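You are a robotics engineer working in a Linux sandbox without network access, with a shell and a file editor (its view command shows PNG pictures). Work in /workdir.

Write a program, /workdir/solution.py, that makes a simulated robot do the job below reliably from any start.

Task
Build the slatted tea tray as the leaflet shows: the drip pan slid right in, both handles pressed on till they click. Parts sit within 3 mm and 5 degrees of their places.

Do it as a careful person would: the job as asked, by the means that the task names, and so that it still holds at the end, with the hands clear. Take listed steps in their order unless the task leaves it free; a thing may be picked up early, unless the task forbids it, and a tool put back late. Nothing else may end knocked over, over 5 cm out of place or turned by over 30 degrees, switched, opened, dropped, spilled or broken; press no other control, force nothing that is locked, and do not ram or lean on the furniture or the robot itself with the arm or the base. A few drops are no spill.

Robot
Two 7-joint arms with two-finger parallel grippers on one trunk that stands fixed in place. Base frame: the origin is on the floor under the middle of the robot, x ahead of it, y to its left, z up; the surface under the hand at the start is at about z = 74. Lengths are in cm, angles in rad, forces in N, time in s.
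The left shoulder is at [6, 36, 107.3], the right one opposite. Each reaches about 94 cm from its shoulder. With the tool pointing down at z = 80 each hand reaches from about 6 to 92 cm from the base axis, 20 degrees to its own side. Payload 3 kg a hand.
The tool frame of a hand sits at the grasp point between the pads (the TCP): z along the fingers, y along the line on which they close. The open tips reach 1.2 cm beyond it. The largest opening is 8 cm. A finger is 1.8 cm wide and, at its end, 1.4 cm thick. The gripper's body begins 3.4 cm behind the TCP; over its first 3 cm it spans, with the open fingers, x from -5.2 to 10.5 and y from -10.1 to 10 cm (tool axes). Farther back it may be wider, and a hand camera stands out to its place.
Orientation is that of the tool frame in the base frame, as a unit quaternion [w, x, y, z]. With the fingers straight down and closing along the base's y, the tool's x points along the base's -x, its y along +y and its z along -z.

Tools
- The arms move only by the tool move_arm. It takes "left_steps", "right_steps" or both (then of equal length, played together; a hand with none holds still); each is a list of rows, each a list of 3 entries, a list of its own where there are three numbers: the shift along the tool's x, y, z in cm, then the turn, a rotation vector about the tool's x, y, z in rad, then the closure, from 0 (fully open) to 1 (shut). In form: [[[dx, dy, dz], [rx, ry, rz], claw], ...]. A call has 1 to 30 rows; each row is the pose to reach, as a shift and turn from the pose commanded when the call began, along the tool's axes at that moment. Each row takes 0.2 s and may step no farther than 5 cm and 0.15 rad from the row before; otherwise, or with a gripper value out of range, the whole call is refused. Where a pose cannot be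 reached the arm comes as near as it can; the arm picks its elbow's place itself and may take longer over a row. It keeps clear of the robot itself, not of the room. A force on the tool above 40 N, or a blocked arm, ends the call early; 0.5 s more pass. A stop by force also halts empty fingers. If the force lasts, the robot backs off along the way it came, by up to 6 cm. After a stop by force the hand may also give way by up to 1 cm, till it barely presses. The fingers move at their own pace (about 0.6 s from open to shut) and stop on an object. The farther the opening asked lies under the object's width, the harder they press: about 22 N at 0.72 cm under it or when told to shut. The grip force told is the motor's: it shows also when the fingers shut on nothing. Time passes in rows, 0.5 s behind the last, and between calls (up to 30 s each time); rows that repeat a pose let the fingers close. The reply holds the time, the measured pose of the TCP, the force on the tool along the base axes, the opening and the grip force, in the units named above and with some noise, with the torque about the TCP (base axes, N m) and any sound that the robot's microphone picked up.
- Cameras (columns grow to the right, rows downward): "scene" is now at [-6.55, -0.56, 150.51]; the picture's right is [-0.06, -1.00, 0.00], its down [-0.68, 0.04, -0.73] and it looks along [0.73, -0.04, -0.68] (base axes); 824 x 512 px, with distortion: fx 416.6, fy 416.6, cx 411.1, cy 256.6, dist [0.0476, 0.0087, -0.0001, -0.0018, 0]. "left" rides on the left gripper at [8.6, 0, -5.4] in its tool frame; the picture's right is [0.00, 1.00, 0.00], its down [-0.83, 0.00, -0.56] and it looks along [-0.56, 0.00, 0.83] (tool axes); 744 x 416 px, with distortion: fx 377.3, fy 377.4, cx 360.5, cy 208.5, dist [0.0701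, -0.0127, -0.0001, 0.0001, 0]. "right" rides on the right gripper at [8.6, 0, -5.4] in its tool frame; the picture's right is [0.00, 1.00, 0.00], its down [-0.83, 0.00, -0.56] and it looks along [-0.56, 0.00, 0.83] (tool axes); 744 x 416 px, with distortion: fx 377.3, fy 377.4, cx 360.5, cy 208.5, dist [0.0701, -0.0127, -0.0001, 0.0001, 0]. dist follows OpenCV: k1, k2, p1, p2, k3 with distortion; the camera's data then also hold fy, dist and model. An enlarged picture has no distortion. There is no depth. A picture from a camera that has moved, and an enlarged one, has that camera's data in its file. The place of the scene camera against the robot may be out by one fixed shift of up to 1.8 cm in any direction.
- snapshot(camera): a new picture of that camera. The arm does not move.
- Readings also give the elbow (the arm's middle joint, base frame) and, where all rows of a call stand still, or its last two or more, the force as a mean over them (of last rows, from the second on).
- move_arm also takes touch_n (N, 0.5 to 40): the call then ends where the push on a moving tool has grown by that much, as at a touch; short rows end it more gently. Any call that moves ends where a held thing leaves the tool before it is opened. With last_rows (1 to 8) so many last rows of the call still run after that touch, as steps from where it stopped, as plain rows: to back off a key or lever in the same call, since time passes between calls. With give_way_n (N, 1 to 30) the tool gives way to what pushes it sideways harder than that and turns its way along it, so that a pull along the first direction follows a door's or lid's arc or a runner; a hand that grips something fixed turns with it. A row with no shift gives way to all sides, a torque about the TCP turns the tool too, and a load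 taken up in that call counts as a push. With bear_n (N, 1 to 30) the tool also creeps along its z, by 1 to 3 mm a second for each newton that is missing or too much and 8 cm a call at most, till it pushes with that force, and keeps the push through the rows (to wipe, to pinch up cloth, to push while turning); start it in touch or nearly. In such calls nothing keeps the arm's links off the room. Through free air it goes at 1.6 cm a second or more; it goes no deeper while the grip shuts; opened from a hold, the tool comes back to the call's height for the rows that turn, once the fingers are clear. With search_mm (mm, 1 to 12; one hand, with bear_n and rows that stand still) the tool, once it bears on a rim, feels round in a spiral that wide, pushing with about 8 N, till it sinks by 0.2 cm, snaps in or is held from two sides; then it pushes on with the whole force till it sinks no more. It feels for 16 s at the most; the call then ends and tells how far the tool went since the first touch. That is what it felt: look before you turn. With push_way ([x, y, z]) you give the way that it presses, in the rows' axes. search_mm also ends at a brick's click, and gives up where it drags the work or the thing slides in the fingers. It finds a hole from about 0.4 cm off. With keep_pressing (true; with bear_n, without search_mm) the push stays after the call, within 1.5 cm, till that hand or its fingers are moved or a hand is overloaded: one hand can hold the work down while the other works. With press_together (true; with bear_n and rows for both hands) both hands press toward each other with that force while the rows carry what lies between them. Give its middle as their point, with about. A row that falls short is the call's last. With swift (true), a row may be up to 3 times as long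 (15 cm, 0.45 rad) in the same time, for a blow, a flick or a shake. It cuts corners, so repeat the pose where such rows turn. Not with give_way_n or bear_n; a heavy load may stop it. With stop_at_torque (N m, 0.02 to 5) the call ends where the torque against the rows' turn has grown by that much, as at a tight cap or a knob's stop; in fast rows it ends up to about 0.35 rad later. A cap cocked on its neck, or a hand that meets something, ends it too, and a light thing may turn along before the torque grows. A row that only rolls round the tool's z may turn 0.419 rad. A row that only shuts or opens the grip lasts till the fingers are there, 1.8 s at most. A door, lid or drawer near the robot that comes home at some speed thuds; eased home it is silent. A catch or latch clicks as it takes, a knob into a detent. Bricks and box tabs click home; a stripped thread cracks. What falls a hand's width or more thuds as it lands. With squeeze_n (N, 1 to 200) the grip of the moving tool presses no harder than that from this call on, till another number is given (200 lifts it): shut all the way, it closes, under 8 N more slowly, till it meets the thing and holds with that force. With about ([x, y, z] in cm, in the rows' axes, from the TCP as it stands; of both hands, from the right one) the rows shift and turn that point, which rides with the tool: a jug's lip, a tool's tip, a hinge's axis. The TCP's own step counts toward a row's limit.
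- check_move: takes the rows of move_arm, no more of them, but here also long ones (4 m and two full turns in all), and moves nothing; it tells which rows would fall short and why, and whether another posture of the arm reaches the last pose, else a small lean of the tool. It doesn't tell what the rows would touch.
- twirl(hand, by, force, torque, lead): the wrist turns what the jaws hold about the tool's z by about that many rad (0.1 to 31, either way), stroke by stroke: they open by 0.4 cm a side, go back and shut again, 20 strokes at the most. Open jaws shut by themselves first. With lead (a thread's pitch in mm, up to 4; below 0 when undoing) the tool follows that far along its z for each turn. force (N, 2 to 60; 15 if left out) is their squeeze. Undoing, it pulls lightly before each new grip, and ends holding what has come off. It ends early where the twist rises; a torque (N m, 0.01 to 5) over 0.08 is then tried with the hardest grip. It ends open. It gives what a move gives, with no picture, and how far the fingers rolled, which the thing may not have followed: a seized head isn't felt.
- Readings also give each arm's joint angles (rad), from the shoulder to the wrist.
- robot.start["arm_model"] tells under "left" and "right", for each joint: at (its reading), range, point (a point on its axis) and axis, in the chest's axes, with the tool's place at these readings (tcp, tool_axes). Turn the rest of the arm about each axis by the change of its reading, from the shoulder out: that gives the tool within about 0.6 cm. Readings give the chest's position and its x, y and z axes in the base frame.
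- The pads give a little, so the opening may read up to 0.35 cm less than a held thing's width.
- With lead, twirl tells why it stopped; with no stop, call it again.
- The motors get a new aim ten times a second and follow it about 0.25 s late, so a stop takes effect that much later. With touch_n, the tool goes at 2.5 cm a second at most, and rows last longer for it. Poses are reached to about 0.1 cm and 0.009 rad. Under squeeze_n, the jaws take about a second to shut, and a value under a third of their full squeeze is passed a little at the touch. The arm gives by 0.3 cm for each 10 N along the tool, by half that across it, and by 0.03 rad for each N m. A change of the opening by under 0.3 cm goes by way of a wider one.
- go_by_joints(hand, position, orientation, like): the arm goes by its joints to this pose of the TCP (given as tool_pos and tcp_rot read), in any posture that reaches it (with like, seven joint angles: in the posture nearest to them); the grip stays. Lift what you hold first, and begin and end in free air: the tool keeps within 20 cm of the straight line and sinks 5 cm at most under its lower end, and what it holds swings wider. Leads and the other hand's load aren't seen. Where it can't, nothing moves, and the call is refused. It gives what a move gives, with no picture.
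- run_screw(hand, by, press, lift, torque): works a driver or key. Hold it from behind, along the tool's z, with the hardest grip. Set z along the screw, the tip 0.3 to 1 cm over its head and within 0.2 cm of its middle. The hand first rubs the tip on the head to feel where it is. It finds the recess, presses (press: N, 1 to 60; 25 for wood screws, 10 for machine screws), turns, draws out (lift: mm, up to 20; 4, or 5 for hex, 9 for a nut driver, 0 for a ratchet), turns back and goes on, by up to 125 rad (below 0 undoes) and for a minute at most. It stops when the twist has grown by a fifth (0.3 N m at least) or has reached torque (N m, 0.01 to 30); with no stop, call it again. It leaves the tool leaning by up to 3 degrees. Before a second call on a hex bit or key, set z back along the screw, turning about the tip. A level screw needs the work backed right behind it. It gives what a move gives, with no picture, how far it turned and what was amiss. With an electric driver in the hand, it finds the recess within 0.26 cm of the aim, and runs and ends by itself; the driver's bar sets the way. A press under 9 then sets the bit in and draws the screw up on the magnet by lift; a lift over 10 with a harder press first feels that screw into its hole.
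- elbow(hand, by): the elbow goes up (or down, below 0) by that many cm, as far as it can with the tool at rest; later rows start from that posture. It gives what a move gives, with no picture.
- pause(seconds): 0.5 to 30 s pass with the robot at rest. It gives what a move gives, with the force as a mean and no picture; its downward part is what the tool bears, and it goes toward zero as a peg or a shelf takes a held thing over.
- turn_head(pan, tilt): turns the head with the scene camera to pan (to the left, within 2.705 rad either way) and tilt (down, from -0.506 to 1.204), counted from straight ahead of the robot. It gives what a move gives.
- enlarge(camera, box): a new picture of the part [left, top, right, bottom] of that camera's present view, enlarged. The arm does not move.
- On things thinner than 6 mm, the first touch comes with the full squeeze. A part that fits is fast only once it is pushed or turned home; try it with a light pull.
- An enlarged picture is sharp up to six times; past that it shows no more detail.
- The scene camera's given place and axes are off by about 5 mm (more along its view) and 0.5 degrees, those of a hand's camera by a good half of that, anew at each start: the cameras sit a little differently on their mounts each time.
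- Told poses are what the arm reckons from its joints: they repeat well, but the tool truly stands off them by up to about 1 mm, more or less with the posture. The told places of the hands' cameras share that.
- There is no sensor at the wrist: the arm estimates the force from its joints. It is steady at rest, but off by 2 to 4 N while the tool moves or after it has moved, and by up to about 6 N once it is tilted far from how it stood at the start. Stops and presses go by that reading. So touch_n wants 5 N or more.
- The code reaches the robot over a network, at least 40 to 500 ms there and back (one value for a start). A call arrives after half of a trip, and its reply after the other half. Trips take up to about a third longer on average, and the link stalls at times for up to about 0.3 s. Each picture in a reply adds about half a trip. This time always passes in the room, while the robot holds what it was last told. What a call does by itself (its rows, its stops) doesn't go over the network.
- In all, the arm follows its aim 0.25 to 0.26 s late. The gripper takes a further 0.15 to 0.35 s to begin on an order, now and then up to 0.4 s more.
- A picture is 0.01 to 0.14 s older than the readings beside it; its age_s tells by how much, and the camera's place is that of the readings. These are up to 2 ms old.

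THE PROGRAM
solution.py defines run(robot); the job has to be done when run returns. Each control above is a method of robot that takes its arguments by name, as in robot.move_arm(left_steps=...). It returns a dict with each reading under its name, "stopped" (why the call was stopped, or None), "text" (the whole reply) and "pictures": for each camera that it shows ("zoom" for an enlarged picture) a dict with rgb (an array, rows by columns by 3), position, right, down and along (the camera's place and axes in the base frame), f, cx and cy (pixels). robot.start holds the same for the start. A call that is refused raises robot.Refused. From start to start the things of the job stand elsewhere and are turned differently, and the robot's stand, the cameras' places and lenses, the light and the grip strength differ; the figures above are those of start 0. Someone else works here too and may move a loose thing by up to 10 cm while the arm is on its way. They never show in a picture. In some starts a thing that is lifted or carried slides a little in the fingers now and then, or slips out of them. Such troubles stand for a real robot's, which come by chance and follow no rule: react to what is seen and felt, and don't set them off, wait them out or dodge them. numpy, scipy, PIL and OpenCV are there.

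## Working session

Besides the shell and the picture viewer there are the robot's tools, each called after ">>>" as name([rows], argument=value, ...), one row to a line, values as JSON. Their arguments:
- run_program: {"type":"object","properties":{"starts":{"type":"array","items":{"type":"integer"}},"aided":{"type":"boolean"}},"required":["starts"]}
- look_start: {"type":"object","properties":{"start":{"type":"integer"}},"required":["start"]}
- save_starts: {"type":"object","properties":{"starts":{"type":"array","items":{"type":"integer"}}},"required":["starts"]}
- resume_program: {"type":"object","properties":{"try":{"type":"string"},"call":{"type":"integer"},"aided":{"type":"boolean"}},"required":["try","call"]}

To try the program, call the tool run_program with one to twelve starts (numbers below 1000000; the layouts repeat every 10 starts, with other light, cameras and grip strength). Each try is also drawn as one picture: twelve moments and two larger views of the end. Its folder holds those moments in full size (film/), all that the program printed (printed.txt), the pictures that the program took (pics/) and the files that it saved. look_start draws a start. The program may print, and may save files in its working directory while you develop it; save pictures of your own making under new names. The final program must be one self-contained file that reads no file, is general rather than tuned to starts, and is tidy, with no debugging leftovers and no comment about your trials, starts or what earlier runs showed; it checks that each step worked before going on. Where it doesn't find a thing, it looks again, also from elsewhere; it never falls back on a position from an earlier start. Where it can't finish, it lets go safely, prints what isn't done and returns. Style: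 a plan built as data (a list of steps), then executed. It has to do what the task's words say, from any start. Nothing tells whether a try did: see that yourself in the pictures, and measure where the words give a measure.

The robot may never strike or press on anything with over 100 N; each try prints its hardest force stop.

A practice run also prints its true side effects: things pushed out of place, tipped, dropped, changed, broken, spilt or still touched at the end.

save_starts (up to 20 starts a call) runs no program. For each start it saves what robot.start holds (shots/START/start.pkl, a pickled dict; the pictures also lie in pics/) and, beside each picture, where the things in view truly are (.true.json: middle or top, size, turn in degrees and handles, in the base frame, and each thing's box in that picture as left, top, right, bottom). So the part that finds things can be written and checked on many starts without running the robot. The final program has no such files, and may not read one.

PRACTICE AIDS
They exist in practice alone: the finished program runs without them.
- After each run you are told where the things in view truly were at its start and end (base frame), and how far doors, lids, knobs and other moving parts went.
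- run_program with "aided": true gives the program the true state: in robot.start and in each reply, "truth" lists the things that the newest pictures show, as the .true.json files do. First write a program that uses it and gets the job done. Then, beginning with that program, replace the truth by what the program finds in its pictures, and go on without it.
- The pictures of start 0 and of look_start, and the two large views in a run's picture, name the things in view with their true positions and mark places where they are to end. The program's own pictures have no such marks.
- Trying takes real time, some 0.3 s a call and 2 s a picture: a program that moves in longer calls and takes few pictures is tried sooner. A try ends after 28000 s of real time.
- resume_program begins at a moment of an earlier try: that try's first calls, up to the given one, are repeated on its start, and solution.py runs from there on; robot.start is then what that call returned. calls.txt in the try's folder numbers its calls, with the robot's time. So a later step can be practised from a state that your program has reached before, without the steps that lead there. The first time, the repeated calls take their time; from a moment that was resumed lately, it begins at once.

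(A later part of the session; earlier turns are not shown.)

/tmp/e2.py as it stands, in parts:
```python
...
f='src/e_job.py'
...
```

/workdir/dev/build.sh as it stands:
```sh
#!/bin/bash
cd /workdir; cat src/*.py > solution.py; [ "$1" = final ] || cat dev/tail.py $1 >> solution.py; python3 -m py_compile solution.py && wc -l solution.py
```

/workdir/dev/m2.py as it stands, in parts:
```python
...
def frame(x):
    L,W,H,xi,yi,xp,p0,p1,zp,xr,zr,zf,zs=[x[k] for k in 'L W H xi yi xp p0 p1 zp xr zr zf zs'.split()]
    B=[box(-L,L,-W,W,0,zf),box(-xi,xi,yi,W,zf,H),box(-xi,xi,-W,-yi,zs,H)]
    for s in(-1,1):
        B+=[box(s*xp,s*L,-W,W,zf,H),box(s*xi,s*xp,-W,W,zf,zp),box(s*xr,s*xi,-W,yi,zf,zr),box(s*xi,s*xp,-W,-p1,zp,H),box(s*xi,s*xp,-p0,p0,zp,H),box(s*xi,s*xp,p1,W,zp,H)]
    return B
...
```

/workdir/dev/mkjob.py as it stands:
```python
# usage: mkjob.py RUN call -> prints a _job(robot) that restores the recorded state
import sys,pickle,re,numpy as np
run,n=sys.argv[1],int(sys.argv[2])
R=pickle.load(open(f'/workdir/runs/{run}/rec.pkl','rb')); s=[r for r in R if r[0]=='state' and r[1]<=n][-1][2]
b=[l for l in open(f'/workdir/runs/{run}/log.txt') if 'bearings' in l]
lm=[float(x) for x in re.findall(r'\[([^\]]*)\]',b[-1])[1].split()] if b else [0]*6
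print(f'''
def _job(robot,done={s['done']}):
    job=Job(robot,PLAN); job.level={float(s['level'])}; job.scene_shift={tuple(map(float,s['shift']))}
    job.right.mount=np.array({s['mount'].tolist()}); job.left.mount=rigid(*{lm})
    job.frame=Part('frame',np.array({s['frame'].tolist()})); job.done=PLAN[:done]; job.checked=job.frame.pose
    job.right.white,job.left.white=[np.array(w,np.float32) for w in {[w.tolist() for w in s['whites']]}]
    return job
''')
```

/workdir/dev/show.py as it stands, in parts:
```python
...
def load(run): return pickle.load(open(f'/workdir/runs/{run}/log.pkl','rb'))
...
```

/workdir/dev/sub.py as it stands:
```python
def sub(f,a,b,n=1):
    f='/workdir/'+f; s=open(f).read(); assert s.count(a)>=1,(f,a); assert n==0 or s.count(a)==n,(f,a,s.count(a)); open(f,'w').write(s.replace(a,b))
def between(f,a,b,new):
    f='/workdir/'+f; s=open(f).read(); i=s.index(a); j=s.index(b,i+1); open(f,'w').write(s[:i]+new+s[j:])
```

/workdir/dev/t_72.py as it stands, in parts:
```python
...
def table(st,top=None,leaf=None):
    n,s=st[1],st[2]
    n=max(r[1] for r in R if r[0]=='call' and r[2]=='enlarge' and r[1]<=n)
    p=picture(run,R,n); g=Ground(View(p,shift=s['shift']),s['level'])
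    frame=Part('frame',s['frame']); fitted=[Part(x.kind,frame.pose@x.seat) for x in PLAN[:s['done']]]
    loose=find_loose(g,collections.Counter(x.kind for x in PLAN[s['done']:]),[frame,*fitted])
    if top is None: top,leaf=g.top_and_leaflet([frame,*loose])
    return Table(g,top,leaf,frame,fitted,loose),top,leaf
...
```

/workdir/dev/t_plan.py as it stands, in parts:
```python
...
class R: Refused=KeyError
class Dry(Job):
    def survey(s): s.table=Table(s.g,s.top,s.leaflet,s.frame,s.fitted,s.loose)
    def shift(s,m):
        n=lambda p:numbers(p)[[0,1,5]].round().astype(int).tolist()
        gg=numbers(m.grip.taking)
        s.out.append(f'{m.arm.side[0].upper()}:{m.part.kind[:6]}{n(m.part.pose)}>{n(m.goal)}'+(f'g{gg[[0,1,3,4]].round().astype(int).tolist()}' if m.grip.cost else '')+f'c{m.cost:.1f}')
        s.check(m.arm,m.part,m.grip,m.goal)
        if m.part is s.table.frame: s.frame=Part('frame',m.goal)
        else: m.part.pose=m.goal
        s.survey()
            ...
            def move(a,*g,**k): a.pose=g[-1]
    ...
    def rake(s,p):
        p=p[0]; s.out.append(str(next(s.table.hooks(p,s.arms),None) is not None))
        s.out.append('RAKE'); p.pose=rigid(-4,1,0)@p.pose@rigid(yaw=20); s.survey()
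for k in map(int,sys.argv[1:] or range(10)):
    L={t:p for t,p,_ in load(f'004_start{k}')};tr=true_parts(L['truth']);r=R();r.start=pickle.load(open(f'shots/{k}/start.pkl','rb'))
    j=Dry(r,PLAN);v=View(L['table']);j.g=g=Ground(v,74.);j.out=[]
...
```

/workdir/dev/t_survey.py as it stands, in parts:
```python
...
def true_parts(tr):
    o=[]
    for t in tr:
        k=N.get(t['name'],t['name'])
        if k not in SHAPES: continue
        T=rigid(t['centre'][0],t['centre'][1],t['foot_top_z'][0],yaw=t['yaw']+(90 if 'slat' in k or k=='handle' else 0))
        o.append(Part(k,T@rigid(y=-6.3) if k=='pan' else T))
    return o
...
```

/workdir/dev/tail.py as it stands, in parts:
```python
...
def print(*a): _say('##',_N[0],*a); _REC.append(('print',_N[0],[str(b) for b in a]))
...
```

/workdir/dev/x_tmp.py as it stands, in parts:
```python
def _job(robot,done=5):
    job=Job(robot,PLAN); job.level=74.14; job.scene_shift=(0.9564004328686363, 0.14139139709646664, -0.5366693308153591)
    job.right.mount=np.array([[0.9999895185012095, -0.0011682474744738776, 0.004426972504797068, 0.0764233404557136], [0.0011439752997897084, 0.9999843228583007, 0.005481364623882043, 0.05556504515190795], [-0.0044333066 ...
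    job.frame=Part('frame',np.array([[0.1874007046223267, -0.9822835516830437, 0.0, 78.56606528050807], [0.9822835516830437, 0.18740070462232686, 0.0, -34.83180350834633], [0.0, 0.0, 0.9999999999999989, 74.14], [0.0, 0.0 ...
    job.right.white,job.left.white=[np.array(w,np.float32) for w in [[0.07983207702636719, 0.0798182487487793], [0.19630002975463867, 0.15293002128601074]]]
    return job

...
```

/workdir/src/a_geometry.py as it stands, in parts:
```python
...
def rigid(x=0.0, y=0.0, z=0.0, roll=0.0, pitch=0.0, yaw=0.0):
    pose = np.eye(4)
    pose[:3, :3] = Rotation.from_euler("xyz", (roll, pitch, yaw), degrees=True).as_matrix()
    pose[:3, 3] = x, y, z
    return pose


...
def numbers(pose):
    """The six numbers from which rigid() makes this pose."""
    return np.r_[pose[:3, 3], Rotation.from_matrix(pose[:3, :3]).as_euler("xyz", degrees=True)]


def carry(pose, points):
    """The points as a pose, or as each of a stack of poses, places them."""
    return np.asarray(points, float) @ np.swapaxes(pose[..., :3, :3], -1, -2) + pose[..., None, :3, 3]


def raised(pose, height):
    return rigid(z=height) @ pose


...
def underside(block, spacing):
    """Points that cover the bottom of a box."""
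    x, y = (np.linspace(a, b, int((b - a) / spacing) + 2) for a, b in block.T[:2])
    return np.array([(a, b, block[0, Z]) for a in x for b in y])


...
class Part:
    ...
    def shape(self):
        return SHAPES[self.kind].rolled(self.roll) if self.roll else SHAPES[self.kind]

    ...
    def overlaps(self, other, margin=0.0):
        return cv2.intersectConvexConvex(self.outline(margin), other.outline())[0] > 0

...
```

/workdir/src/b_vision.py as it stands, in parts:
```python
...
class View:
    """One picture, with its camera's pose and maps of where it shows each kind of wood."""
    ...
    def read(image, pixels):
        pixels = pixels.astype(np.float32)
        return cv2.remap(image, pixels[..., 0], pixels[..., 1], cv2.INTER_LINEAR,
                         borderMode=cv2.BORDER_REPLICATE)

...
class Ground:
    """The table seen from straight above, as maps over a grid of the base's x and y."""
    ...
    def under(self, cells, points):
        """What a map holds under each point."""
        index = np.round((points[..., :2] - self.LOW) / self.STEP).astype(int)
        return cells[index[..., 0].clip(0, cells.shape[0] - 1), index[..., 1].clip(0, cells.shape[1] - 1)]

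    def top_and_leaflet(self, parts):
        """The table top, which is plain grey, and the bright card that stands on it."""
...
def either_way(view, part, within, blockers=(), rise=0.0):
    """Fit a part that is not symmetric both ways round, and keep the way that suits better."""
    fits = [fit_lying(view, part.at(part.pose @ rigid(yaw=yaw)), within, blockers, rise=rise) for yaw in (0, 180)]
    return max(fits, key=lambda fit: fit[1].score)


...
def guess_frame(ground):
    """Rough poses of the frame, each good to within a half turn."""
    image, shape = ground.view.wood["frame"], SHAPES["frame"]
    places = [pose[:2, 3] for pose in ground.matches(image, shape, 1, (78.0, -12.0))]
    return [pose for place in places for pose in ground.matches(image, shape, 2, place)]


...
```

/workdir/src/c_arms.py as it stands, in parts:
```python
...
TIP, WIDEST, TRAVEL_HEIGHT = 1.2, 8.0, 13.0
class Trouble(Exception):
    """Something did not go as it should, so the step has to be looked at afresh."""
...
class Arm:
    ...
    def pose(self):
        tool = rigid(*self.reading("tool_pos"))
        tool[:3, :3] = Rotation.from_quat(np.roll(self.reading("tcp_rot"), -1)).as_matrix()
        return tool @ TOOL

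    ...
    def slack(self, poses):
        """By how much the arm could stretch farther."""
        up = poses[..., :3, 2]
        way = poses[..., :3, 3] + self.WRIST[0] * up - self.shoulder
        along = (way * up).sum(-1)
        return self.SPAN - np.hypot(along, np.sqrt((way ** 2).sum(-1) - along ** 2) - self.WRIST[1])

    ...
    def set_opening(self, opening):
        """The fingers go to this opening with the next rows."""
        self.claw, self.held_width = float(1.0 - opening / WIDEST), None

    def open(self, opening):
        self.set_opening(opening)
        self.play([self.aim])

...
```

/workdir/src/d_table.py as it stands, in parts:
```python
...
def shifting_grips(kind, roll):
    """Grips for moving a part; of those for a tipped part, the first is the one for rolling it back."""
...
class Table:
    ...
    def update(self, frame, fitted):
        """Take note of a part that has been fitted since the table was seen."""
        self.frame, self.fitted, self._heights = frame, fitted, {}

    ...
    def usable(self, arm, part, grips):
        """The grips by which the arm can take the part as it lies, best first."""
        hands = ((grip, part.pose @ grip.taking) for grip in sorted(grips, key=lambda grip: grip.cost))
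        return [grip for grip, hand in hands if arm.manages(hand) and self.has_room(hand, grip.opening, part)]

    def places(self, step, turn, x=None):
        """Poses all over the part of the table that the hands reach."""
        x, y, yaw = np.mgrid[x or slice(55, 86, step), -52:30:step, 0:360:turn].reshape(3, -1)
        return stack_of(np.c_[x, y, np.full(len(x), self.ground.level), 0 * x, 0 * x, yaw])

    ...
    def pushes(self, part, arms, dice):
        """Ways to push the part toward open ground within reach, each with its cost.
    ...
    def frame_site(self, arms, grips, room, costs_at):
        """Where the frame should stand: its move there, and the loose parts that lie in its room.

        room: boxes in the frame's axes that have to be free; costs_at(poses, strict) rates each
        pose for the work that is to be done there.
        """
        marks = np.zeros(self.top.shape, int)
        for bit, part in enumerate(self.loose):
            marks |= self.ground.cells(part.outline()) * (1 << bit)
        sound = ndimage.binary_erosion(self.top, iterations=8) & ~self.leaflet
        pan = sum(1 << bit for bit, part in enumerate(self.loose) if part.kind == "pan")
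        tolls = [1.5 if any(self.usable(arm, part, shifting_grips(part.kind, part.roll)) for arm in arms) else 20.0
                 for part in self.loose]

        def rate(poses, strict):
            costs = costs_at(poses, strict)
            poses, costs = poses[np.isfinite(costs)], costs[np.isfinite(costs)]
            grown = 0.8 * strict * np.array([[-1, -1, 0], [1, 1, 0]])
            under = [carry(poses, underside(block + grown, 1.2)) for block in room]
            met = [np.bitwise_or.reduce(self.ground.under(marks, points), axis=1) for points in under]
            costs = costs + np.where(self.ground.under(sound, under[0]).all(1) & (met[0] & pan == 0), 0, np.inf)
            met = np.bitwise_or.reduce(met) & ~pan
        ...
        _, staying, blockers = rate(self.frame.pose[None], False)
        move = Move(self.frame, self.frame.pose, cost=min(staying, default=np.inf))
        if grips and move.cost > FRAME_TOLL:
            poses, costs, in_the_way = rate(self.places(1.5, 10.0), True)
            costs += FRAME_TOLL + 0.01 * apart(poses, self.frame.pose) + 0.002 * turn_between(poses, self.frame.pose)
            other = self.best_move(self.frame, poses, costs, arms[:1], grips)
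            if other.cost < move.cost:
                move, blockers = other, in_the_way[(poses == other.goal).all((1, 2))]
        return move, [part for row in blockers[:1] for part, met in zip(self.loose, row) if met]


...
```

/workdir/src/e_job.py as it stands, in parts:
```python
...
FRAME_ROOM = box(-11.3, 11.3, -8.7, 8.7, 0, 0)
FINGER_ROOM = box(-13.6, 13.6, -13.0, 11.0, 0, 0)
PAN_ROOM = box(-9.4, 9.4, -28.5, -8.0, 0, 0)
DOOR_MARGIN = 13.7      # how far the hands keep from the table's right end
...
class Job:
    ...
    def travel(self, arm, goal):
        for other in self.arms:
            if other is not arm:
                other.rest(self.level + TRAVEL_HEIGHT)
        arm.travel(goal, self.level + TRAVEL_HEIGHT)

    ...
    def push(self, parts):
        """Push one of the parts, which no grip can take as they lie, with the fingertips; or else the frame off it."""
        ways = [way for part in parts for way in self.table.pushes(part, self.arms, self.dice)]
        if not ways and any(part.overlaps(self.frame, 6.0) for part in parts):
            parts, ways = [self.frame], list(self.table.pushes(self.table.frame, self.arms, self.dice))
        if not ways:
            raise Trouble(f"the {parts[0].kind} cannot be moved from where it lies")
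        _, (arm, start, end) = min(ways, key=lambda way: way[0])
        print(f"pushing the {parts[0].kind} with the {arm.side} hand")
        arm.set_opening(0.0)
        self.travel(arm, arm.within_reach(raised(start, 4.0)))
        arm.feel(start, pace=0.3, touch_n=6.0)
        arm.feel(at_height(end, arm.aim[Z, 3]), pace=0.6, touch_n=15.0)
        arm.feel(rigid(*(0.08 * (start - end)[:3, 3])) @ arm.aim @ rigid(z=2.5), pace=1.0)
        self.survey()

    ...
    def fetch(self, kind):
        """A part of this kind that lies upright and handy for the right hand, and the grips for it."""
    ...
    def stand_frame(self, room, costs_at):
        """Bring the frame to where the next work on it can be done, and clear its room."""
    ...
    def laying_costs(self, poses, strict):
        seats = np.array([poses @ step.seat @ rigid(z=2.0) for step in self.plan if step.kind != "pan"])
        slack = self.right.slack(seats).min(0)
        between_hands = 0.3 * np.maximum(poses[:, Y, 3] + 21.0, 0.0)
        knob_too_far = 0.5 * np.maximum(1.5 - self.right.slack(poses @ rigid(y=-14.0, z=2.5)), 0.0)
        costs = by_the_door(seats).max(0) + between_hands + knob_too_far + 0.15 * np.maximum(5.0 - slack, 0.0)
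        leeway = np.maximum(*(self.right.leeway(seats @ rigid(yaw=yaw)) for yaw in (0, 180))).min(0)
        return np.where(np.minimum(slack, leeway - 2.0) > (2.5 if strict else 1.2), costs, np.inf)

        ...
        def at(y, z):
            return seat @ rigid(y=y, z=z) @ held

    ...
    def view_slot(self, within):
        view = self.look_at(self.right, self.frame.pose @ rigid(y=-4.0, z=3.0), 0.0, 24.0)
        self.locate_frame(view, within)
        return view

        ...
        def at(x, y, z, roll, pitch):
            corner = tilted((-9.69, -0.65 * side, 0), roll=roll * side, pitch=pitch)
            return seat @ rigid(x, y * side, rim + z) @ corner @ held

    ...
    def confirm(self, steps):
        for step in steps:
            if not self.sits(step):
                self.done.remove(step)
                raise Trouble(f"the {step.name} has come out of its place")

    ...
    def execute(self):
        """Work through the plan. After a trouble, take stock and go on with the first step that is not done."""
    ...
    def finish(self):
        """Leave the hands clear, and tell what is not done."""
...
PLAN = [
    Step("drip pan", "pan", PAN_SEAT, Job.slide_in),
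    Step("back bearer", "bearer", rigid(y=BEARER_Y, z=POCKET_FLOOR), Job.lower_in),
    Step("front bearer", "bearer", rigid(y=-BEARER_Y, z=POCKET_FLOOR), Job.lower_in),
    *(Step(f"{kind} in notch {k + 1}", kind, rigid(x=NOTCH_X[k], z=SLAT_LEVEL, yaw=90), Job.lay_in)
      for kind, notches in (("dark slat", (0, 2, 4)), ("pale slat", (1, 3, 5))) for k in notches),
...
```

```bash
cd /workdir && (python3 dev/t_plan.py > /tmp/new.txt 2>&1 &) ; mkdir -p /tmp/old && rm -rf /tmp/old/* && cp -r src dev /tmp/old/ && ln -s /workdir/runs /tmp/old/runs && ln -s /workdir/shots /tmp/old/shots && cd /tmp/old && sed -i 's/knob_too_far = 0.5/knob_too_far = 0.0/' src/e_job.py && python3 dev/t_plan.py > /tmp/old.txt 2>&1; sleep 8; cat /tmp/old.txt | cut -c1-420; echo; cat /tmp/new.txt | cut -c1-420
```

```text
0 15 leaf 95.75 R:pan[87,-43,93]>[79,-38,150]g[8,6,0,0]c1.5 R:handle[58,-2,107]>[60,17,120]c0.7 R:handle[66,-8,42]>[66,4,0]c0.9 P R:bearer[78,-28,168]>[56,-22,90]g[0,0,-9,0]c2.4 R:frame[82,-10,-89]>[78,-28,-100]c1.5 Br B L:darks[83,19,169]>[61,-14,135]g[0,0,0,0]c1.6 D L:darks[83,14,-173]>[64,-14,-165]g[2,0,0,0]c1.9 D L:darks[82,6,5]>[67,-14,30]g[-2,0,0,-10]c2.2 D P L:pales[61,25,127]>[61,-14,135]g[0,0,0,0]c1.5 P L:pa
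1 12 leaf 95.25 R:frame[80,-7,-102]>[80,-7,0]c1.4 P R:frame[80,-7,0]>[76,-26,100]c1.6 Br Br L:darks[83,13,-11]>[76,-2,-15]g[-2,0,0,0]c0.6 D L:darks[84,8,-6]>[76,-2,0]g[0,0,0,18]c1.2 D L:darks[93,20,-16]>[76,-2,-15]g[-3,0,0,26]c2.3 D P L:pales[69,20,-3]>[66,14,0]g[0,0,0,0]c0.3 P L:pales[77,26,156]>[74,-2,150]g[0,0,0,0]c0.5 P H H
pushing the dark slat with the left hand
Traceback (most recent call last):
  File "/tmp/old/dev/t_plan.py", line 39, in <module>
    p,gs=j.fetch(st.kind);j.out.append(st.kind[0].upper()+('r' if gs[0].cost else ''));j.loose.remove(p);j.done.append(st);j.survey()
         ~~~~~~~^^^^^^^^^
  File "<string>", line 300, in fetch
  File "<string>", line 284, in set_aside
  File "<string>", line 272, in push
  File "<string>", line 43, in travel
  File "<string>", line 190, in rest
  File "<string>", line 172, in _swing
  File "<string>", line 38, in call
AttributeError: 'R' object has no attribute 'go_by_joints'

0 15 leaf 95.75 R:pan[87,-43,93]>[79,-38,150]g[8,6,0,0]c1.5 R:handle[58,-2,107]>[60,17,120]c0.7 R:handle[66,-8,42]>[66,4,0]c0.9 P R:bearer[78,-28,168]>[56,-22,90]g[0,0,-9,0]c2.4 R:frame[82,-10,-89]>[78,-28,-100]c1.5 Br B L:darks[83,19,169]>[61,-14,135]g[0,0,0,0]c1.6 D L:darks[83,14,-173]>[64,-14,-165]g[2,0,0,0]c1.9 D L:darks[82,6,5]>[67,-14,30]g[-2,0,0,-10]c2.2 D P L:pales[61,25,127]>[61,-14,135]g[0,0,0,0]c1.5 P L:pa
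1 11 leaf 95.25 R:frame[80,-7,-102]>[80,-7,0]c1.4 P R:frame[80,-7,0]>[78,-25,-80]c1.7 Br Br L:darks[83,13,-11]>[76,-2,-15]g[-2,0,0,0]c0.6 D L:darks[84,8,-6]>[76,-2,0]g[0,0,0,18]c1.2 D L:darks[93,20,-16]>[76,-2,-15]g[-3,0,0,26]c2.3 D P L:pales[69,20,-3]>[66,14,0]g[0,0,0,0]c0.3 P L:pales[77,26,156]>[74,-2,150]g[0,0,0,0]c0.5 P H H
pushing the dark slat with the left hand
Traceback (most recent call last):
  File "/workdir/dev/t_plan.py", line 39, in <module>
    p,gs=j.fetch(st.kind);j.out.append(st.kind[0].upper()+('r' if gs[0].cost else ''));j.loose.remove(p);j.done.append(st);j.survey()
         ~~~~~~~^^^^^^^^^
  File "<string>", line 300, in fetch
  File "<string>", line 284, in set_aside
  File "<string>", line 272, in push
  File "<string>", line 43, in travel
  File "<string>", line 190, in rest
  File "<string>", line 172, in _swing
  File "<string>", line 38, in call
AttributeError: 'R' object has no attribute 'go_by_joints'
```

```bash
cd /workdir && python3 - <<'EOF'
import sys; sys.path.insert(0,'/workdir/dev')
from sub import *
between('dev/t_plan.py','    def rake(s,p):','for k in map','''    def push(s,ps):
        ways=[(w,p) for p in ps for w in s.table.pushes(p,s.arms,s.dice)]
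        if not ways: raise Trouble('NOPUSH')
        (c,(arm,a,b)),p=min(ways,key=lambda w:w[0][0]); s.out.append('PUSH'); p.pose=rigid(*(0.75*(b-a)[:3,3]))@p.pose; s.survey()
''')
EOF
cp dev/t_plan.py /tmp/old/dev/; (python3 dev/t_plan.py > /tmp/new.txt 2>&1 &) ; cd /tmp/old && python3 dev/t_plan.py > /tmp/old.txt 2>&1; sleep 12; for f in old new; do python3 - <<EOF
for l in open('/tmp/$f.txt'):
    w=l.split(); print(w[0],len([x for x in w if ':' in x]),*[x for x in w if 'frame' in x or 'PUSH' in x or 'TROUB' in x])
EOF
done
```

```text
0 10 R:frame[82,-10,-89]>[78,-28,-100]c1.5
1 7 R:frame[80,-7,-102]>[80,-7,0]c1.4 R:frame[80,-7,0]>[76,-26,100]c1.6
2 7 R:frame[81,-9,-111]>[80,-8,0]c1.4 R:frame[80,-8,0]>[79,-28,-80]c1.9 PUSH
3 7 R:frame[81,-14,-81]>[82,-12,0]c1.4 R:frame[82,-12,0]>[78,-22,-60]c1.7
4 7 R:frame[80,-10,78]>[80,-18,0]c2.1 R:frame[80,-18,0]>[79,-36,70]c2.8
5 6 R:frame[80,-16,-177]>[78,-14,-10]c1.8 R:frame[78,-14,-10]>[76,-22,80]c1.5 TROUBLENOPUSH
6 6 R:frame[80,-12,-89]>[80,-12,0]c1.4 R:frame[80,-12,0]>[78,-32,70]c2.2
7 7 R:frame[82,-19,-93]>[80,-19,-10]c2.3 R:frame[80,-19,-10]>[76,-26,100]c1.5
8 7 R:frame[80,-14,-92]>[79,-13,-10]c1.4 R:frame[79,-13,-10]>[76,-24,90]c1.5
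9 7 R:frame[80,-11,99]>[80,-18,0]c2.2 R:frame[80,-18,0]>[79,-28,80]c1.8
0 10 R:frame[82,-10,-89]>[78,-28,-100]c1.5
1 7 R:frame[80,-7,-102]>[80,-7,0]c1.4 R:frame[80,-7,0]>[78,-25,-80]c1.7
2 7 R:frame[81,-9,-111]>[80,-8,0]c1.4 R:frame[80,-8,0]>[79,-28,-80]c1.9 PUSH
3 7 R:frame[81,-14,-81]>[82,-12,0]c1.4 R:frame[82,-12,0]>[78,-22,-60]c1.7
4 8 R:frame[80,-10,78]>[80,-18,0]c2.1 R:frame[80,-18,0]>[74,-40,20]c2.7
5 8 R:frame[80,-16,-177]>[78,-14,-10]c1.8 R:frame[78,-14,-10]>[76,-28,-80]c1.5
6 6 R:frame[80,-12,-89]>[80,-12,0]c1.4 R:frame[80,-12,0]>[79,-34,-110]c2.7
7 7 R:frame[82,-19,-93]>[80,-19,-10]c2.3 R:frame[80,-19,-10]>[78,-26,-70]c1.6
8 7 R:frame[80,-14,-92]>[79,-13,-10]c1.4 R:frame[79,-13,-10]>[78,-28,-90]c1.6
9 7 R:frame[80,-11,99]>[80,-18,0]c2.2 R:frame[80,-18,0]>[79,-36,-100]c2.9
```

```bash
cd /workdir && grep -E "^(5|2) " /tmp/old.txt; grep -E "^(5|2) " /tmp/new.txt
```

```text
2 9 leaf 95.5 R:pan[81,-31,-171]>[79,-32,180]g[0,15,0,0]c1.1 R:frame[81,-9,-111]>[80,-8,0]c1.4 P R:frame[80,-8,0]>[79,-28,-80]c1.9 Br Br L:darks[84,14,0]>[74,-2,60]g[-2,0,0,0]c0.8 D L:darks[85,10,4]>[78,-7,0]g[0,0,0,18]c1.4 D PUSH L:darks[87,25,-112]>[74,-2,-120]g[0,0,9,0]c1.2 D P P L:pales[66,30,-75]>[73,-4,-75]g[0,0,0,0]c0.5 P H H
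5 11 leaf 97.25 R:pan[84,-38,-162]>[80,-38,180]c0.2 R:bearer[77,-30,3]>[56,16,90]g[0,0,9,0]c3.0 R:frame[80,-16,-177]>[78,-14,-10]c1.8 P R:frame[78,-14,-10]>[76,-22,80]c1.5 Br B L:darks[81,14,-25]>[67,-6,-15]g[-2,0,0,0]c1.5 D L:darks[93,22,-21]>[68,-6,0]g[-4,0,0,-18]c3.2 D TROUBLENOPUSH
2 10 leaf 95.5 R:pan[81,-31,-171]>[79,-32,180]g[0,15,0,0]c1.1 R:frame[81,-9,-111]>[80,-8,0]c1.4 P R:frame[80,-8,0]>[79,-28,-80]c1.9 Br Br L:darks[84,14,0]>[74,-2,60]g[-2,0,0,0]c0.8 D L:darks[85,10,4]>[78,-7,0]g[0,0,0,18]c1.4 D PUSH L:darks[87,25,-112]>[74,-2,-120]g[0,0,9,0]c1.2 D P P L:pales[66,30,-75]>[73,-4,-75]g[0,0,0,0]c0.5 P H H
5 12 leaf 97.25 R:pan[84,-38,-162]>[80,-38,180]c0.2 R:bearer[77,-30,3]>[56,16,90]g[0,0,9,0]c3.0 R:frame[80,-16,-177]>[78,-14,-10]c1.8 P R:frame[78,-14,-10]>[76,-28,-80]c1.5 Br B L:darks[81,14,-25]>[68,-8,-45]g[0,0,0,0]c0.6 D R:darks[85,-1,28]>[78,-6,15]g[-1,0,0,26]c1.5 D L:darks[93,22,-21]>[67,-6,-15]g[-4,0,0,-18]c2.8 D P P L:pales[76,26,-9]>[68,-6,-15]g[0,0,0,0]c0.7 P H H
```

```bash
cd /workdir && cat > /tmp/e3.py <<'EOF'
import sys; sys.path.insert(0,'/workdir/dev')
from sub import *
f='src/d_table.py'
sub(f,'''    def places(self, step, turn, x=None):''','''    def within_grasp(self, part, arms):
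        return any(self.usable(arm, part, shifting_grips(part.kind, part.roll)) for arm in arms)

    def places(self, step, turn, x=None):''')
sub(f,'''        tolls = [1.5 if any(self.usable(arm, part, shifting_grips(part.kind, part.roll)) for arm in arms) else 20.0
                 for part in self.loose]
''','''        movable = [part for part in self.loose if self.within_grasp(part, arms)]
        tolls = [1.5 if part in movable else 20.0 for part in self.loose]
''')
sub(f,'''        return move, [part for row in blockers[:1] for part, met in zip(self.loose, row) if met]
''','''        blockers = [part for row in blockers[:1] for part, met in zip(self.loose, row) if met]
        if move.grip and not blockers:
            after = copy.copy(self)
            after.update(Part("frame", raised(move.goal, 0.5)), [])
            blockers = [part for part in movable if not after.within_grasp(part, arms)]
        return move, blockers
''')
sub(f,'''its move there, and the loose parts that lie in its room.''','''its move there, and the loose parts that lie in its room or that it would hem in.''')
sub('src/e_job.py','part.overlaps(self.frame, 6.0) for part in parts','part.overlaps(self.frame, 10.0) for part in parts')
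EOF
python3 /tmp/e3.py; cat > dev/t_mc.py <<'EOF'
# Monte Carlo of the planner: t_mc.py first last chance
import sys,time; sys.path.insert(0,'dev')
src=open('dev/t_plan.py').read(); exec(src[:src.index('for k in map')])
_print=print
def print(*a): pass
class MC(Dry):
    def survey(s):
        s.loose=[p.at(p.true@rigid(*s.rng.normal(0,0.12,2),yaw=s.rng.normal(0,0.8))) for p in s.real]
        for a,b in zip(s.loose,s.real): a.real=b
        Dry.survey(s)
    def meddle(s,part):
        if s.rng.random()>CHANCE: return False
        real=s.frame if part.kind=='frame' else part.real
        for _ in range(50):
            a=s.rng.uniform(0,7); d=s.rng.uniform(3,10); pose=rigid(d*np.cos(a),d*np.sin(a))@part.pose@rigid(yaw=s.rng.uniform(-20,20)); q=part.at(pose)
            pts=carry(pose,underside(q.shape.bounds,1.))
            if (s.g.under(s.table.inland,pts)>1).all() and not s.g.under(s.table.leaflet,pts).any() and not any(q.overlaps(o,0.5) for o in [s.table.frame,*s.table.loose] if o is not part) and max(a.slack(pose@rigid(z=2)) for a in s.arms)>-4:
                s.out.append(f'MEDDLE:{part.kind[:6]}{numbers(pose)[[0,1,5]].round().astype(int).tolist()}')
                if part.kind=='frame': s.frame=q
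                else: real.true=pose
                s.survey(); raise Trouble('meddled')
    def shift(s,m):
        s.meddle(m.part)
        n=lambda p:numbers(p)[[0,1,5]].round().astype(int).tolist()
        s.out.append(f'{m.arm.side[0].upper()}:{m.part.kind[:6]}{n(m.part.pose)}>{n(m.goal)}')
        if m.part.kind=='frame': s.frame=Part('frame',m.goal)
        else: m.part.real.true=m.goal
        s.survey()
    def push(s,ps):
        ways=[(w,p) for p in ps for w in s.table.pushes(p,s.arms,s.dice)]
        if not ways and any(p.overlaps(s.frame,10.) for p in ps): ways=[(w,s.table.frame) for w in s.table.pushes(s.table.frame,s.arms,s.dice)]
        if not ways: s.survey(); raise Trouble('NOPUSH'+str([(p.kind,numbers(p.pose)[[0,1,5]].round()) for p in ps]))
        (c,(arm,a,b)),p=min(ways,key=lambda w:w[0][0]); s.out.append('PUSH'+p.kind[:5]); q=rigid(*(0.8*(b-a)[:3,3]))@p.pose
        if p.kind=='frame': s.frame=Part('frame',q)
        else: p.real.true=q@rigid(yaw=s.rng.normal(0,20))
        s.survey()
CHANCE=float(sys.argv[3]); cache={}
for seed in range(int(sys.argv[1]),int(sys.argv[2])):
    k=seed%10
    if k not in cache:
        L={t:p for t,p,_ in load(f'004_start{k}')};tr=true_parts(L['truth']);r=R();r.start=pickle.load(open(f'shots/{k}/start.pkl','rb'))
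        v=View(L['table']);g=Ground(v,74.)
        f=max([either_way(v,Part('frame',p),2.) for p in guess_frame(g)],key=lambda f:f[1].score)[0];v.pose=rigid(*(tr[0].pose-f.pose)[:3,3])@v.told
        cache[k]=r,g,tr,g.top_and_leaflet(tr)
    r,g,tr,(top,leaf)=cache[k]
    j=MC(r,PLAN);j.g=g;j.out=[];j.top,j.leaflet=top,leaf;j.frame=tr[0];j.rng=np.random.default_rng(seed)
    j.right.door=j.left.door=g.y[top].min()+DOOR_MARGIN
    j.real=[p.at(p.pose) for p in tr[1:]]
    for p in j.real: p.true=p.pose
    j.survey();t=time.time();ok=True
    for st in PLAN:
        for attempt in range(4):
            try:
                if st.kind=='pan': j.fetch('pan');j.stand_frame([FRAME_ROOM,PAN_ROOM],j.sliding_costs)
                else: j.stand_frame([FRAME_ROOM,FINGER_ROOM],j.laying_costs)
                p,gs=j.fetch(st.kind);j.meddle(p);j.out.append(st.kind[0].upper());j.real.remove(p.real);j.done.append(st);j.survey();break
            except Trouble as e:
                if str(e)!='meddled': j.out.append('TROUBLE '+str(e))
        else: ok=False;break
    _print(seed,'OK' if ok else 'FAIL',round(time.time()-t),*[s.replace(' ','') for s in j.out],flush=True)
EOF
(OMP_NUM_THREADS=1 python3 dev/t_mc.py 0 20 0 > /tmp/mc0.txt 2>&1 &); OMP_NUM_THREADS=1 python3 dev/t_mc.py 100 120 0.08 > /tmp/mc1.txt 2>&1; sleep 5; cat > dev/mcs.py <<'EOF'
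import sys
for f in sys.argv[1:]:
  for l in open(f):
    w=l.split(); print(*w[:3],len([x for x in w if '>' in x]),*[x[:70] for x in w if 'frame' in x or 'PUSH' in x or 'TROUB' in x]) if len(w)>3 and w[1] in('OK','FAIL') else print(l,end='')
EOF
python3 dev/mcs.py /tmp/mc0.txt /tmp/mc1.txt
```

```text
0 OK 14 10 R:frame[82,-10,-89]>[78,-28,-90]
1 OK 8 7 R:frame[80,-7,-102]>[80,-7,0] R:frame[80,-7,0]>[78,-25,-80]
2 OK 9 7 R:frame[81,-9,-111]>[80,-8,0] R:frame[80,-8,0]>[79,-28,-80] PUSHdark
3 OK 11 7 R:frame[81,-14,-81]>[82,-12,0] R:frame[82,-12,0]>[78,-22,-60]
4 OK 12 8 R:frame[80,-10,78]>[78,-10,10] R:frame[78,-10,10]>[78,-19,-70]
5 OK 10 8 R:frame[80,-16,-177]>[78,-14,-10] R:frame[78,-14,-10]>[76,-28,-80]
6 OK 8 6 R:frame[80,-12,-89]>[80,-12,0] R:frame[80,-12,0]>[79,-34,-110]
7 OK 11 9 R:frame[82,-19,-93]>[80,-14,-10] R:frame[80,-14,-10]>[78,-28,-80]
8 OK 8 8 R:frame[80,-14,-92]>[79,-13,-10] R:frame[79,-13,-10]>[79,-28,-80]
9 OK 8 7 R:frame[80,-11,99]>[80,-18,0] R:frame[80,-18,0]>[79,-34,-100]
10 OK 13 10 R:frame[82,-10,-89]>[76,-24,-90]
11 OK 9 7 R:frame[80,-7,-102]>[80,-7,0] R:frame[80,-7,0]>[78,-26,-80]
12 OK 10 8 R:frame[81,-9,-111]>[80,-8,0] R:frame[80,-8,0]>[79,-28,-80] PUSHdark
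13 OK 11 7 R:frame[81,-14,-81]>[82,-12,0] R:frame[82,-12,0]>[78,-24,-60]
14 OK 9 8 R:frame[80,-10,78]>[78,-10,10] R:frame[78,-10,10]>[78,-19,-70]
15 OK 10 8 R:frame[80,-16,-177]>[78,-14,-10] R:frame[78,-14,-10]>[76,-28,-80]
16 OK 9 6 R:frame[80,-12,-89]>[80,-12,0] R:frame[80,-12,0]>[79,-36,-110]
17 OK 13 9 R:frame[82,-19,-93]>[80,-14,-10] R:frame[80,-14,-10]>[78,-26,-70]
18 OK 8 7 R:frame[80,-14,-92]>[79,-13,-10] R:frame[79,-13,-10]>[79,-28,-90]
19 OK 8 7 R:frame[80,-11,99]>[80,-18,0] R:frame[80,-18,0]>[79,-36,-100]
100 OK 17 11 MEDDLE:frame[83,-18,-77] R:frame[83,-18,-77]>[76,-24,-90]
101 OK 9 7 R:frame[80,-7,-102]>[80,-7,0] R:frame[80,-7,0]>[78,-25,-80]
102 OK 8 7 R:frame[81,-9,-111]>[80,-8,0] R:frame[80,-8,0]>[79,-28,-80] PUSHdark
103 OK 9 7 R:frame[81,-14,-81]>[82,-12,0] R:frame[82,-12,0]>[78,-22,-60]
104 OK 12 9 R:frame[80,-10,78]>[78,-10,10] R:frame[78,-10,10]>[78,-19,-70]
105 OK 12 9 R:frame[80,-16,-177]>[78,-14,-10] R:frame[78,-14,-10]>[76,-28,-80]
106 OK 7 6 R:frame[80,-12,-89]>[80,-12,0] R:frame[80,-12,0]>[79,-34,-110]
107 OK 11 9 R:frame[82,-19,-93]>[80,-14,-10] R:frame[80,-14,-10]>[79,-28,-80]
108 OK 8 7 R:frame[80,-14,-92]>[79,-13,-10] R:frame[79,-13,-10]>[78,-28,-90]
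109 OK 10 7 R:frame[80,-11,99]>[80,-18,0] R:frame[80,-18,0]>[79,-36,-100]
110 OK 14 10 R:frame[82,-10,-89]>[78,-28,-90]
111 OK 12 7 R:frame[80,-7,-102]>[80,-7,0] MEDDLE:frame[80,-11,0] R:frame[80,-11,0]>[78,-25,-80]
112 OK 13 8 MEDDLE:frame[78,-12,-109] R:frame[78,-12,-109]>[80,-12,0] R:frame[80,-12,0]>[79,-28,-80] PUSHdark
113 OK 15 7 R:frame[81,-14,-81]>[82,-12,0] MEDDLE:frame[81,-19,17] R:frame[81,-19,17]>[78,-25,-70]
114 FAIL 11 10 R:frame[80,-10,78]>[78,-10,10] R:frame[78,-10,10]>[78,-19,-70]
115 OK 11 8 R:frame[80,-16,-177]>[78,-14,-10] R:frame[78,-14,-10]>[76,-28,-80]
116 OK 8 6 R:frame[80,-12,-89]>[80,-12,0] R:frame[80,-12,0]>[79,-34,-110]
117 OK 14 10 R:frame[82,-19,-93]>[80,-14,-10] R:frame[80,-14,-10]>[78,-28,-90]
118 OK 9 7 R:frame[80,-14,-92]>[79,-13,-10] R:frame[79,-13,-10]>[78,-28,-90]
119 OK 9 7 R:frame[80,-11,99]>[80,-18,0] R:frame[80,-18,0]>[79,-34,-100]
```

```bash
cd /workdir && for r in runs/041_*; do echo $r $(grep survey $r/log.txt | tail -1 | cut -c1-80) calls $(grep -E "^[0-9]+ " $r/log.txt | tail -1 | cut -d' ' -f1); done; tail -8 runs/041_start73/log.txt | cut -c1-200
```

```text
runs/041_start71 survey real 1038 cpu 71 frame [ 75.6 -26.61 100.5 ] pale s[65,14,150] handle calls 376
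runs/041_start72 survey real 725 cpu 73 frame [ 78.38 -28.39 -80.05] dark s[92,23,68] pale s[6 calls 211
runs/041_start73 survey real 681 cpu 57 frame [ 76.21 -25.48 110.23] pale s[63,18,144] pale s[ calls 319
runs/041_start74 survey real 858 cpu 62 frame [ 78.3 -34.19 70.43] pale s[66,14,165] handle[ calls 344
runs/041_start75 survey real 1003 cpu 74 frame [ 75.5 -26.68 -70.36] pale s[68,11,164] handle calls 373
runs/041_start76 survey real 855 cpu 63 frame [ 76.92 -32.48 70.51] pale s[64,16,45] handle[6 calls 346
runs/041_start77 survey real 1547 cpu 125 frame [ 78.47 -35.79 79.43] pale s[69,6,0] pale s[7 calls 464
runs/041_start78 survey real 1219 cpu 91 frame [ 75.27 -23.6 91.15] pale s[64,15,90] handle[ calls 414
runs/041_start79 survey real 941 cpu 68 frame [ 78.3 -28.18 80.17] pale s[65,14,0] handle[63 calls 360
runs/041_start80 survey real 1253 cpu 97 frame [ 77.58 -28.26 100.49] pale s[57,8,29] handle[6 calls 476
   fit 315 frame [ 76.02 -25.43  74.14   0.     0.   110.07] [0.96 0.81 0.77] 554
   fit 315 handle [  72.8   -16.14   79.15    0.      0.08 -159.73] [0.83 0.98 0.93] 236
## 315 moving: right handle [-0.16  0.02 -0.19  0.    0.08  0.2 ] 0.83
316 r move 1  [ 71.51 -23.74  93.19  -0.24  -0.08  14.59] w 7.97 F [1.2, 0.3, 0.3] t 615.5 
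317 r move 4  [ 71.51 -23.72  97.17  -0.24  -0.08  14.59] w 7.97 F [0.1, -1.2, -1.4] t 617.0 
318 r move 2  [ 64.97 -24.97  95.97   0.     0.    -0.34] w 7.97 F [0.9, -1.0, 0.9] t 618.2 
319 r go_b 0  [ 50.02 -37.04 122.03   0.11   0.     0.  ] w 7.97 F [0.2, -0.3, -0.2] t 620.2 
## 319 The tray is built.
```

```bash
cd /workdir && python3 dev/mkjob.py 041_start75 373 > dev/job75.py && cat > dev/x_pan.py <<'EOF'
def _run(robot):
    job=_job(robot,11); job.link.snaps=2; arm=job.right; arm.resting=job.left.resting=True
    job.survey()
    for d in (1.3,0.25,3.0):
        job.view_slot(2.0)
        h=job.frame.pose@rigid(y=-10.7,z=1.2+TIP,yaw=90)
        arm.set_opening(3.0); job.travel(arm,raised(h@rigid(x=-2),7)); arm.move(h@rigid(x=-2),h,pace=0.6,touch_n=10.); arm.open(0.0); print('knob',arm.width)
        arm.move(h@rigid(x=-d),pace=0.3); arm.open(3.0); arm.move(h@rigid(x=-d-2),raised(h@rigid(x=-d-2),6))
        try: job.confirm(PLAN[:1])
        except Trouble as t: print(t)
        job.execute()
    job.finish()
EOF
cat dev/job75.py dev/x_pan.py > dev/x_tmp.py; dev/build.sh dev/x_tmp.py
```

```text
1996 solution.py
```

>>> resume_program(try="041_start75", call=373)

```text
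start 75: the program ran to its end; ended at 847 s after 87 calls; force stops 0; side effects: none; picture: runs/043_start75/film.png
truly, at the start (base frame, cm): tea tray frame middle [80.3, -16.2, 77.1], turned -177.0 degrees; drip pan middle [85.5, -44.2, 75.3], turned -162.0 degrees; notched bearer middle [59.9, -31.3, 74.9], turned -85.0 degrees; notched bearer middle [77.2, -30.2, 74.9], turned 3.0 degrees; dark slat middle [84.6, -1.4, 74.8], turned -62.0 degrees; pale slat middle [70.6, 4.9, 74.8], turned 3.0 degrees; dark slat middle [80.8, 13.6, 74.8], turned -115.0 degrees; pale slat middle [63.9, 10.3, 74.8], turned -159.0 degrees; dark slat middle [93.1, 22.1, 74.8], turned -111.0 degrees; pale slat middle [75.6, 25.9, 74.8], turned -99.0 degrees; tray handle middle [61.5, 1.1, 75.5], turned -88.0 degrees; tray handle middle [60.5, -11.9, 75.5], turned 30.0 degrees; needle case middle [58.0, 45.5, 72.9], turned -85.0 degrees; wax tin middle [66.0, 46.5, 73.0], turned -90.0 degrees
truly, at the end (base frame, cm): tea tray frame middle [76.5, -26.4, 77.1], turned -69.0 degrees; drip pan middle [74.4, -27.3, 75.8], turned -69.0 degrees; notched bearer middle [80.5, -25.0, 77.5], turned -69.0 degrees; notched bearer middle [72.6, -27.9, 77.5], turned -69.0 degrees; dark slat middle [75.9, -25.1, 78.5], turned -69.0 degrees; pale slat middle [75.0, -22.5, 78.5], turned -69.0 degrees; dark slat middle [74.0, -19.9, 78.5], turned -69.0 degrees; pale slat middle [76.9, -27.7, 78.5], turned 111.0 degrees; dark slat middle [78.0, -30.4, 78.5], turned 111.0 degrees; pale slat middle [78.9, -33.0, 78.5], turned -69.0 degrees; tray handle middle [80.0, -35.7, 80.8], turned -69.0 degrees; tray handle middle [73.1, -17.2, 80.8], turned 111.0 degrees
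truly, parts that move: kit box inner wall turns from 90 (shut) to 0 (open) degrees: -0 at the start, -0 to -0 on the way, -0 at the end
9 knob 1.71
14 the drip pan has come out of its place
34 knob 1.71
39 the drip pan has come out of its place
63 knob 1.71
68 the drip pan has come out of its place
87 The tray is built.
```

```bash
cd /workdir; grep -E "^##|survey|fit .* pan|touch_n" runs/043_start75/log.txt | cut -c1-190
```

```text
   survey real 1272 cpu 1 frame [ 75.53 -26.66 -70.22]
8 r move 16 {'touch_n': 10.0} [ 65.67 -30.44  76.47  -0.09   0.13  20.85] w 3.04 F [0.2, -0.1, -0.9] t 707.8 
## 9 knob 1.71
   fit 14 pan [ 67.51 -29.77  74.42  -0.     0.04 -69.3 ] [ 0.64  0.03 -0.06] 239
   fit 14 pan [ 66.39 -30.29  74.52   0.    -0.05 -69.59] [0.98 0.76 0.69] 242
## 14 moving: drip pan [ 0.05 -1.38 -0.09 -0.   -0.05 -0.17] 0.98
## 14 the drip pan has come out of its place
   survey real 1322 cpu 3 frame [ 75.54 -26.67 -70.27] pan[67,-30,-71]
23 r move 5 {'touch_n': 8.0} [ 62.34 -31.4   76.6   -0.06  -0.34  19.58] w 0.0 F [0.5, 0.8, 0.7] t 733.2 
24 r move 8 {'touch_n': 12.0} [ 64.48 -30.59  76.6    0.     0.    19.7 ] w 0.0 F [-2.9, -1.4, 0.9] t 735.4 
   fit 27 pan [ 67.93 -29.65  74.54   0.    -0.11 -69.67] [0.97 0.92 0.83] 159
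   fit 27 pan [ 66.83 -30.13  74.59  -0.     0.02 -69.61] [ 0.46  0.   -0.04] 240
## 27 moving: drip pan [ 0.03 -0.03 -0.07 -0.   -0.11 -0.02] 0.97
   fit 29 pan [ 67.91 -29.67  74.55   0.    -0.16 -69.7 ] [0.93 0.85 0.81] 161
   fit 29 pan [ 66.76 -30.    74.61   0.     0.49 -69.42] [ 0.42 -0.02 -0.02] 241
## 29 moving: drip pan [ 0.03 -0.03 -0.06  0.   -0.16 -0.05] 0.93
33 r move 16 {'touch_n': 10.0} [ 65.94 -30.38  76.48   0.11  -0.02  20.51] w 2.97 F [-0.7, 0.4, -0.2] t 751.5 
## 34 knob 1.71
   fit 39 pan [ 67.73 -29.7   74.45   0.     0.18 -69.71] [0.85 0.78 0.76] 239
   fit 39 pan [ 66.71 -30.08  74.39   0.    -0.32 -69.12] [ 0.34  0.01 -0.05] 241
## 39 moving: drip pan [-0.01 -0.24 -0.16  0.    0.18 -0.03] 0.85
## 39 the drip pan has come out of its place
   survey real 1404 cpu 5 frame [ 75.87 -26.56 -70.45]
   fit 47 pan [ 67.74 -29.67  74.43   0.     0.3  -69.61] [0.85 0.82 0.82] 239
   fit 47 pan [ 66.76 -30.12  74.51   0.    -0.6  -68.82] [ 0.35  0.02 -0.04] 242
## 47 moving: drip pan [-0.01 -0.24 -0.18 -0.    0.3  -0.02] 0.85
   fit 49 pan [ 67.66 -29.78  74.61   0.     0.   -69.63] [0.81 0.99 0.99] 226
   fit 49 pan [ 67.37 -29.85  74.61   0.     0.   -67.07] [0.43 0.4  0.15] 226
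   fit 49 pan [ 64.41 -30.48  74.61   0.     0.   -79.69] [ 0.1  -0.05  0.  ] 255
   fit 49 pan [ 59.47 -32.95  74.61   0.     0.   -63.97] [0.09 0.   0.  ] 75
52 r move 5 {'touch_n': 8.0} [ 63.48 -31.28  76.63  -0.02  -0.11  20.51] w 0.0 F [0.0, -0.7, 0.8] t 784.1 
53 r move 6 {'touch_n': 12.0} [ 64.89 -30.81  76.59   0.     0.    20.39] w 0.0 F [-2.4, -0.9, -1.0] t 785.9 
   fit 56 pan [ 68.3  -29.57  74.54   0.    -0.06 -69.46] [0.96 0.86 0.83] 160
   fit 56 pan [ 67.17 -30.01  74.61   0.     0.2  -69.33] [ 0.44 -0.01 -0.03] 241
## 56 moving: drip pan [ 0.04 -0.03 -0.07 -0.   -0.06 -0.01] 0.96
   fit 58 pan [ 68.31 -29.55  74.55   0.    -0.13 -69.46] [0.94 0.84 0.66] 161
   fit 58 pan [ 67.19 -29.98  74.59   0.    -0.09 -69.42] [ 0.47 -0.   -0.04] 242
## 58 moving: drip pan [ 0.03 -0.02 -0.06  0.   -0.13 -0.06] 0.94
62 r move 16 {'touch_n': 10.0} [ 66.36 -30.18  76.5    0.     0.    20.62] w 2.97 F [-0.6, -0.8, -0.2] t 802.5 
## 63 knob 1.71
   fit 68 pan [ 68.44 -29.53  74.7    0.    -0.36 -69.32] [0.42 0.   0.  ] 159
   fit 68 pan [ 67.14 -30.01  74.79   0.    -0.21 -69.5 ] [ 0.38 -0.35 -0.09] 242
## 68 moving: drip pan [ 0.04  0.12  0.09 -0.   -0.36  0.13] 0.42
## 68 the drip pan has come out of its place
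   survey real 1501 cpu 8 frame [ 76.19 -26.45 -70.26] pan[66,-31,-70]
77 r move 6 {'touch_n': 8.0} [ 61.42 -31.77  76.56   0.04   0.23  19.81] w 0.0 F [0.0, 0.8, 0.1] t 828.3 
78 r move 14 {'touch_n': 12.0} [ 65.07 -30.44  76.63  -0.25  -0.07  19.7 ] w 0.0 F [-3.3, -1.9, -1.0] t 831.7 
   fit 81 pan [ 68.53 -29.5   74.54   0.    -0.08 -69.48] [0.97 0.87 0.84] 159
   fit 81 pan [ 67.39 -29.95  74.64  -0.     0.05 -69.42] [ 0.47 -0.   -0.03] 240
## 81 moving: drip pan [ 0.05 -0.03 -0.07  0.   -0.08 -0.05] 0.97
   fit 83 pan [ 68.57 -29.51  74.53   0.    -0.18 -69.49] [0.94 0.83 0.59] 161
   fit 83 pan [ 67.4  -29.85  74.64   0.     0.16 -69.36] [ 0.4  -0.02 -0.01] 241
## 83 moving: drip pan [ 0.05 -0.02 -0.08  0.   -0.18 -0.05] 0.94
## 87 The tray is built.
```

```bash
cd /workdir && dev/build.sh && cp -r src /tmp/src_044
```

```text
1976 solution.py
```

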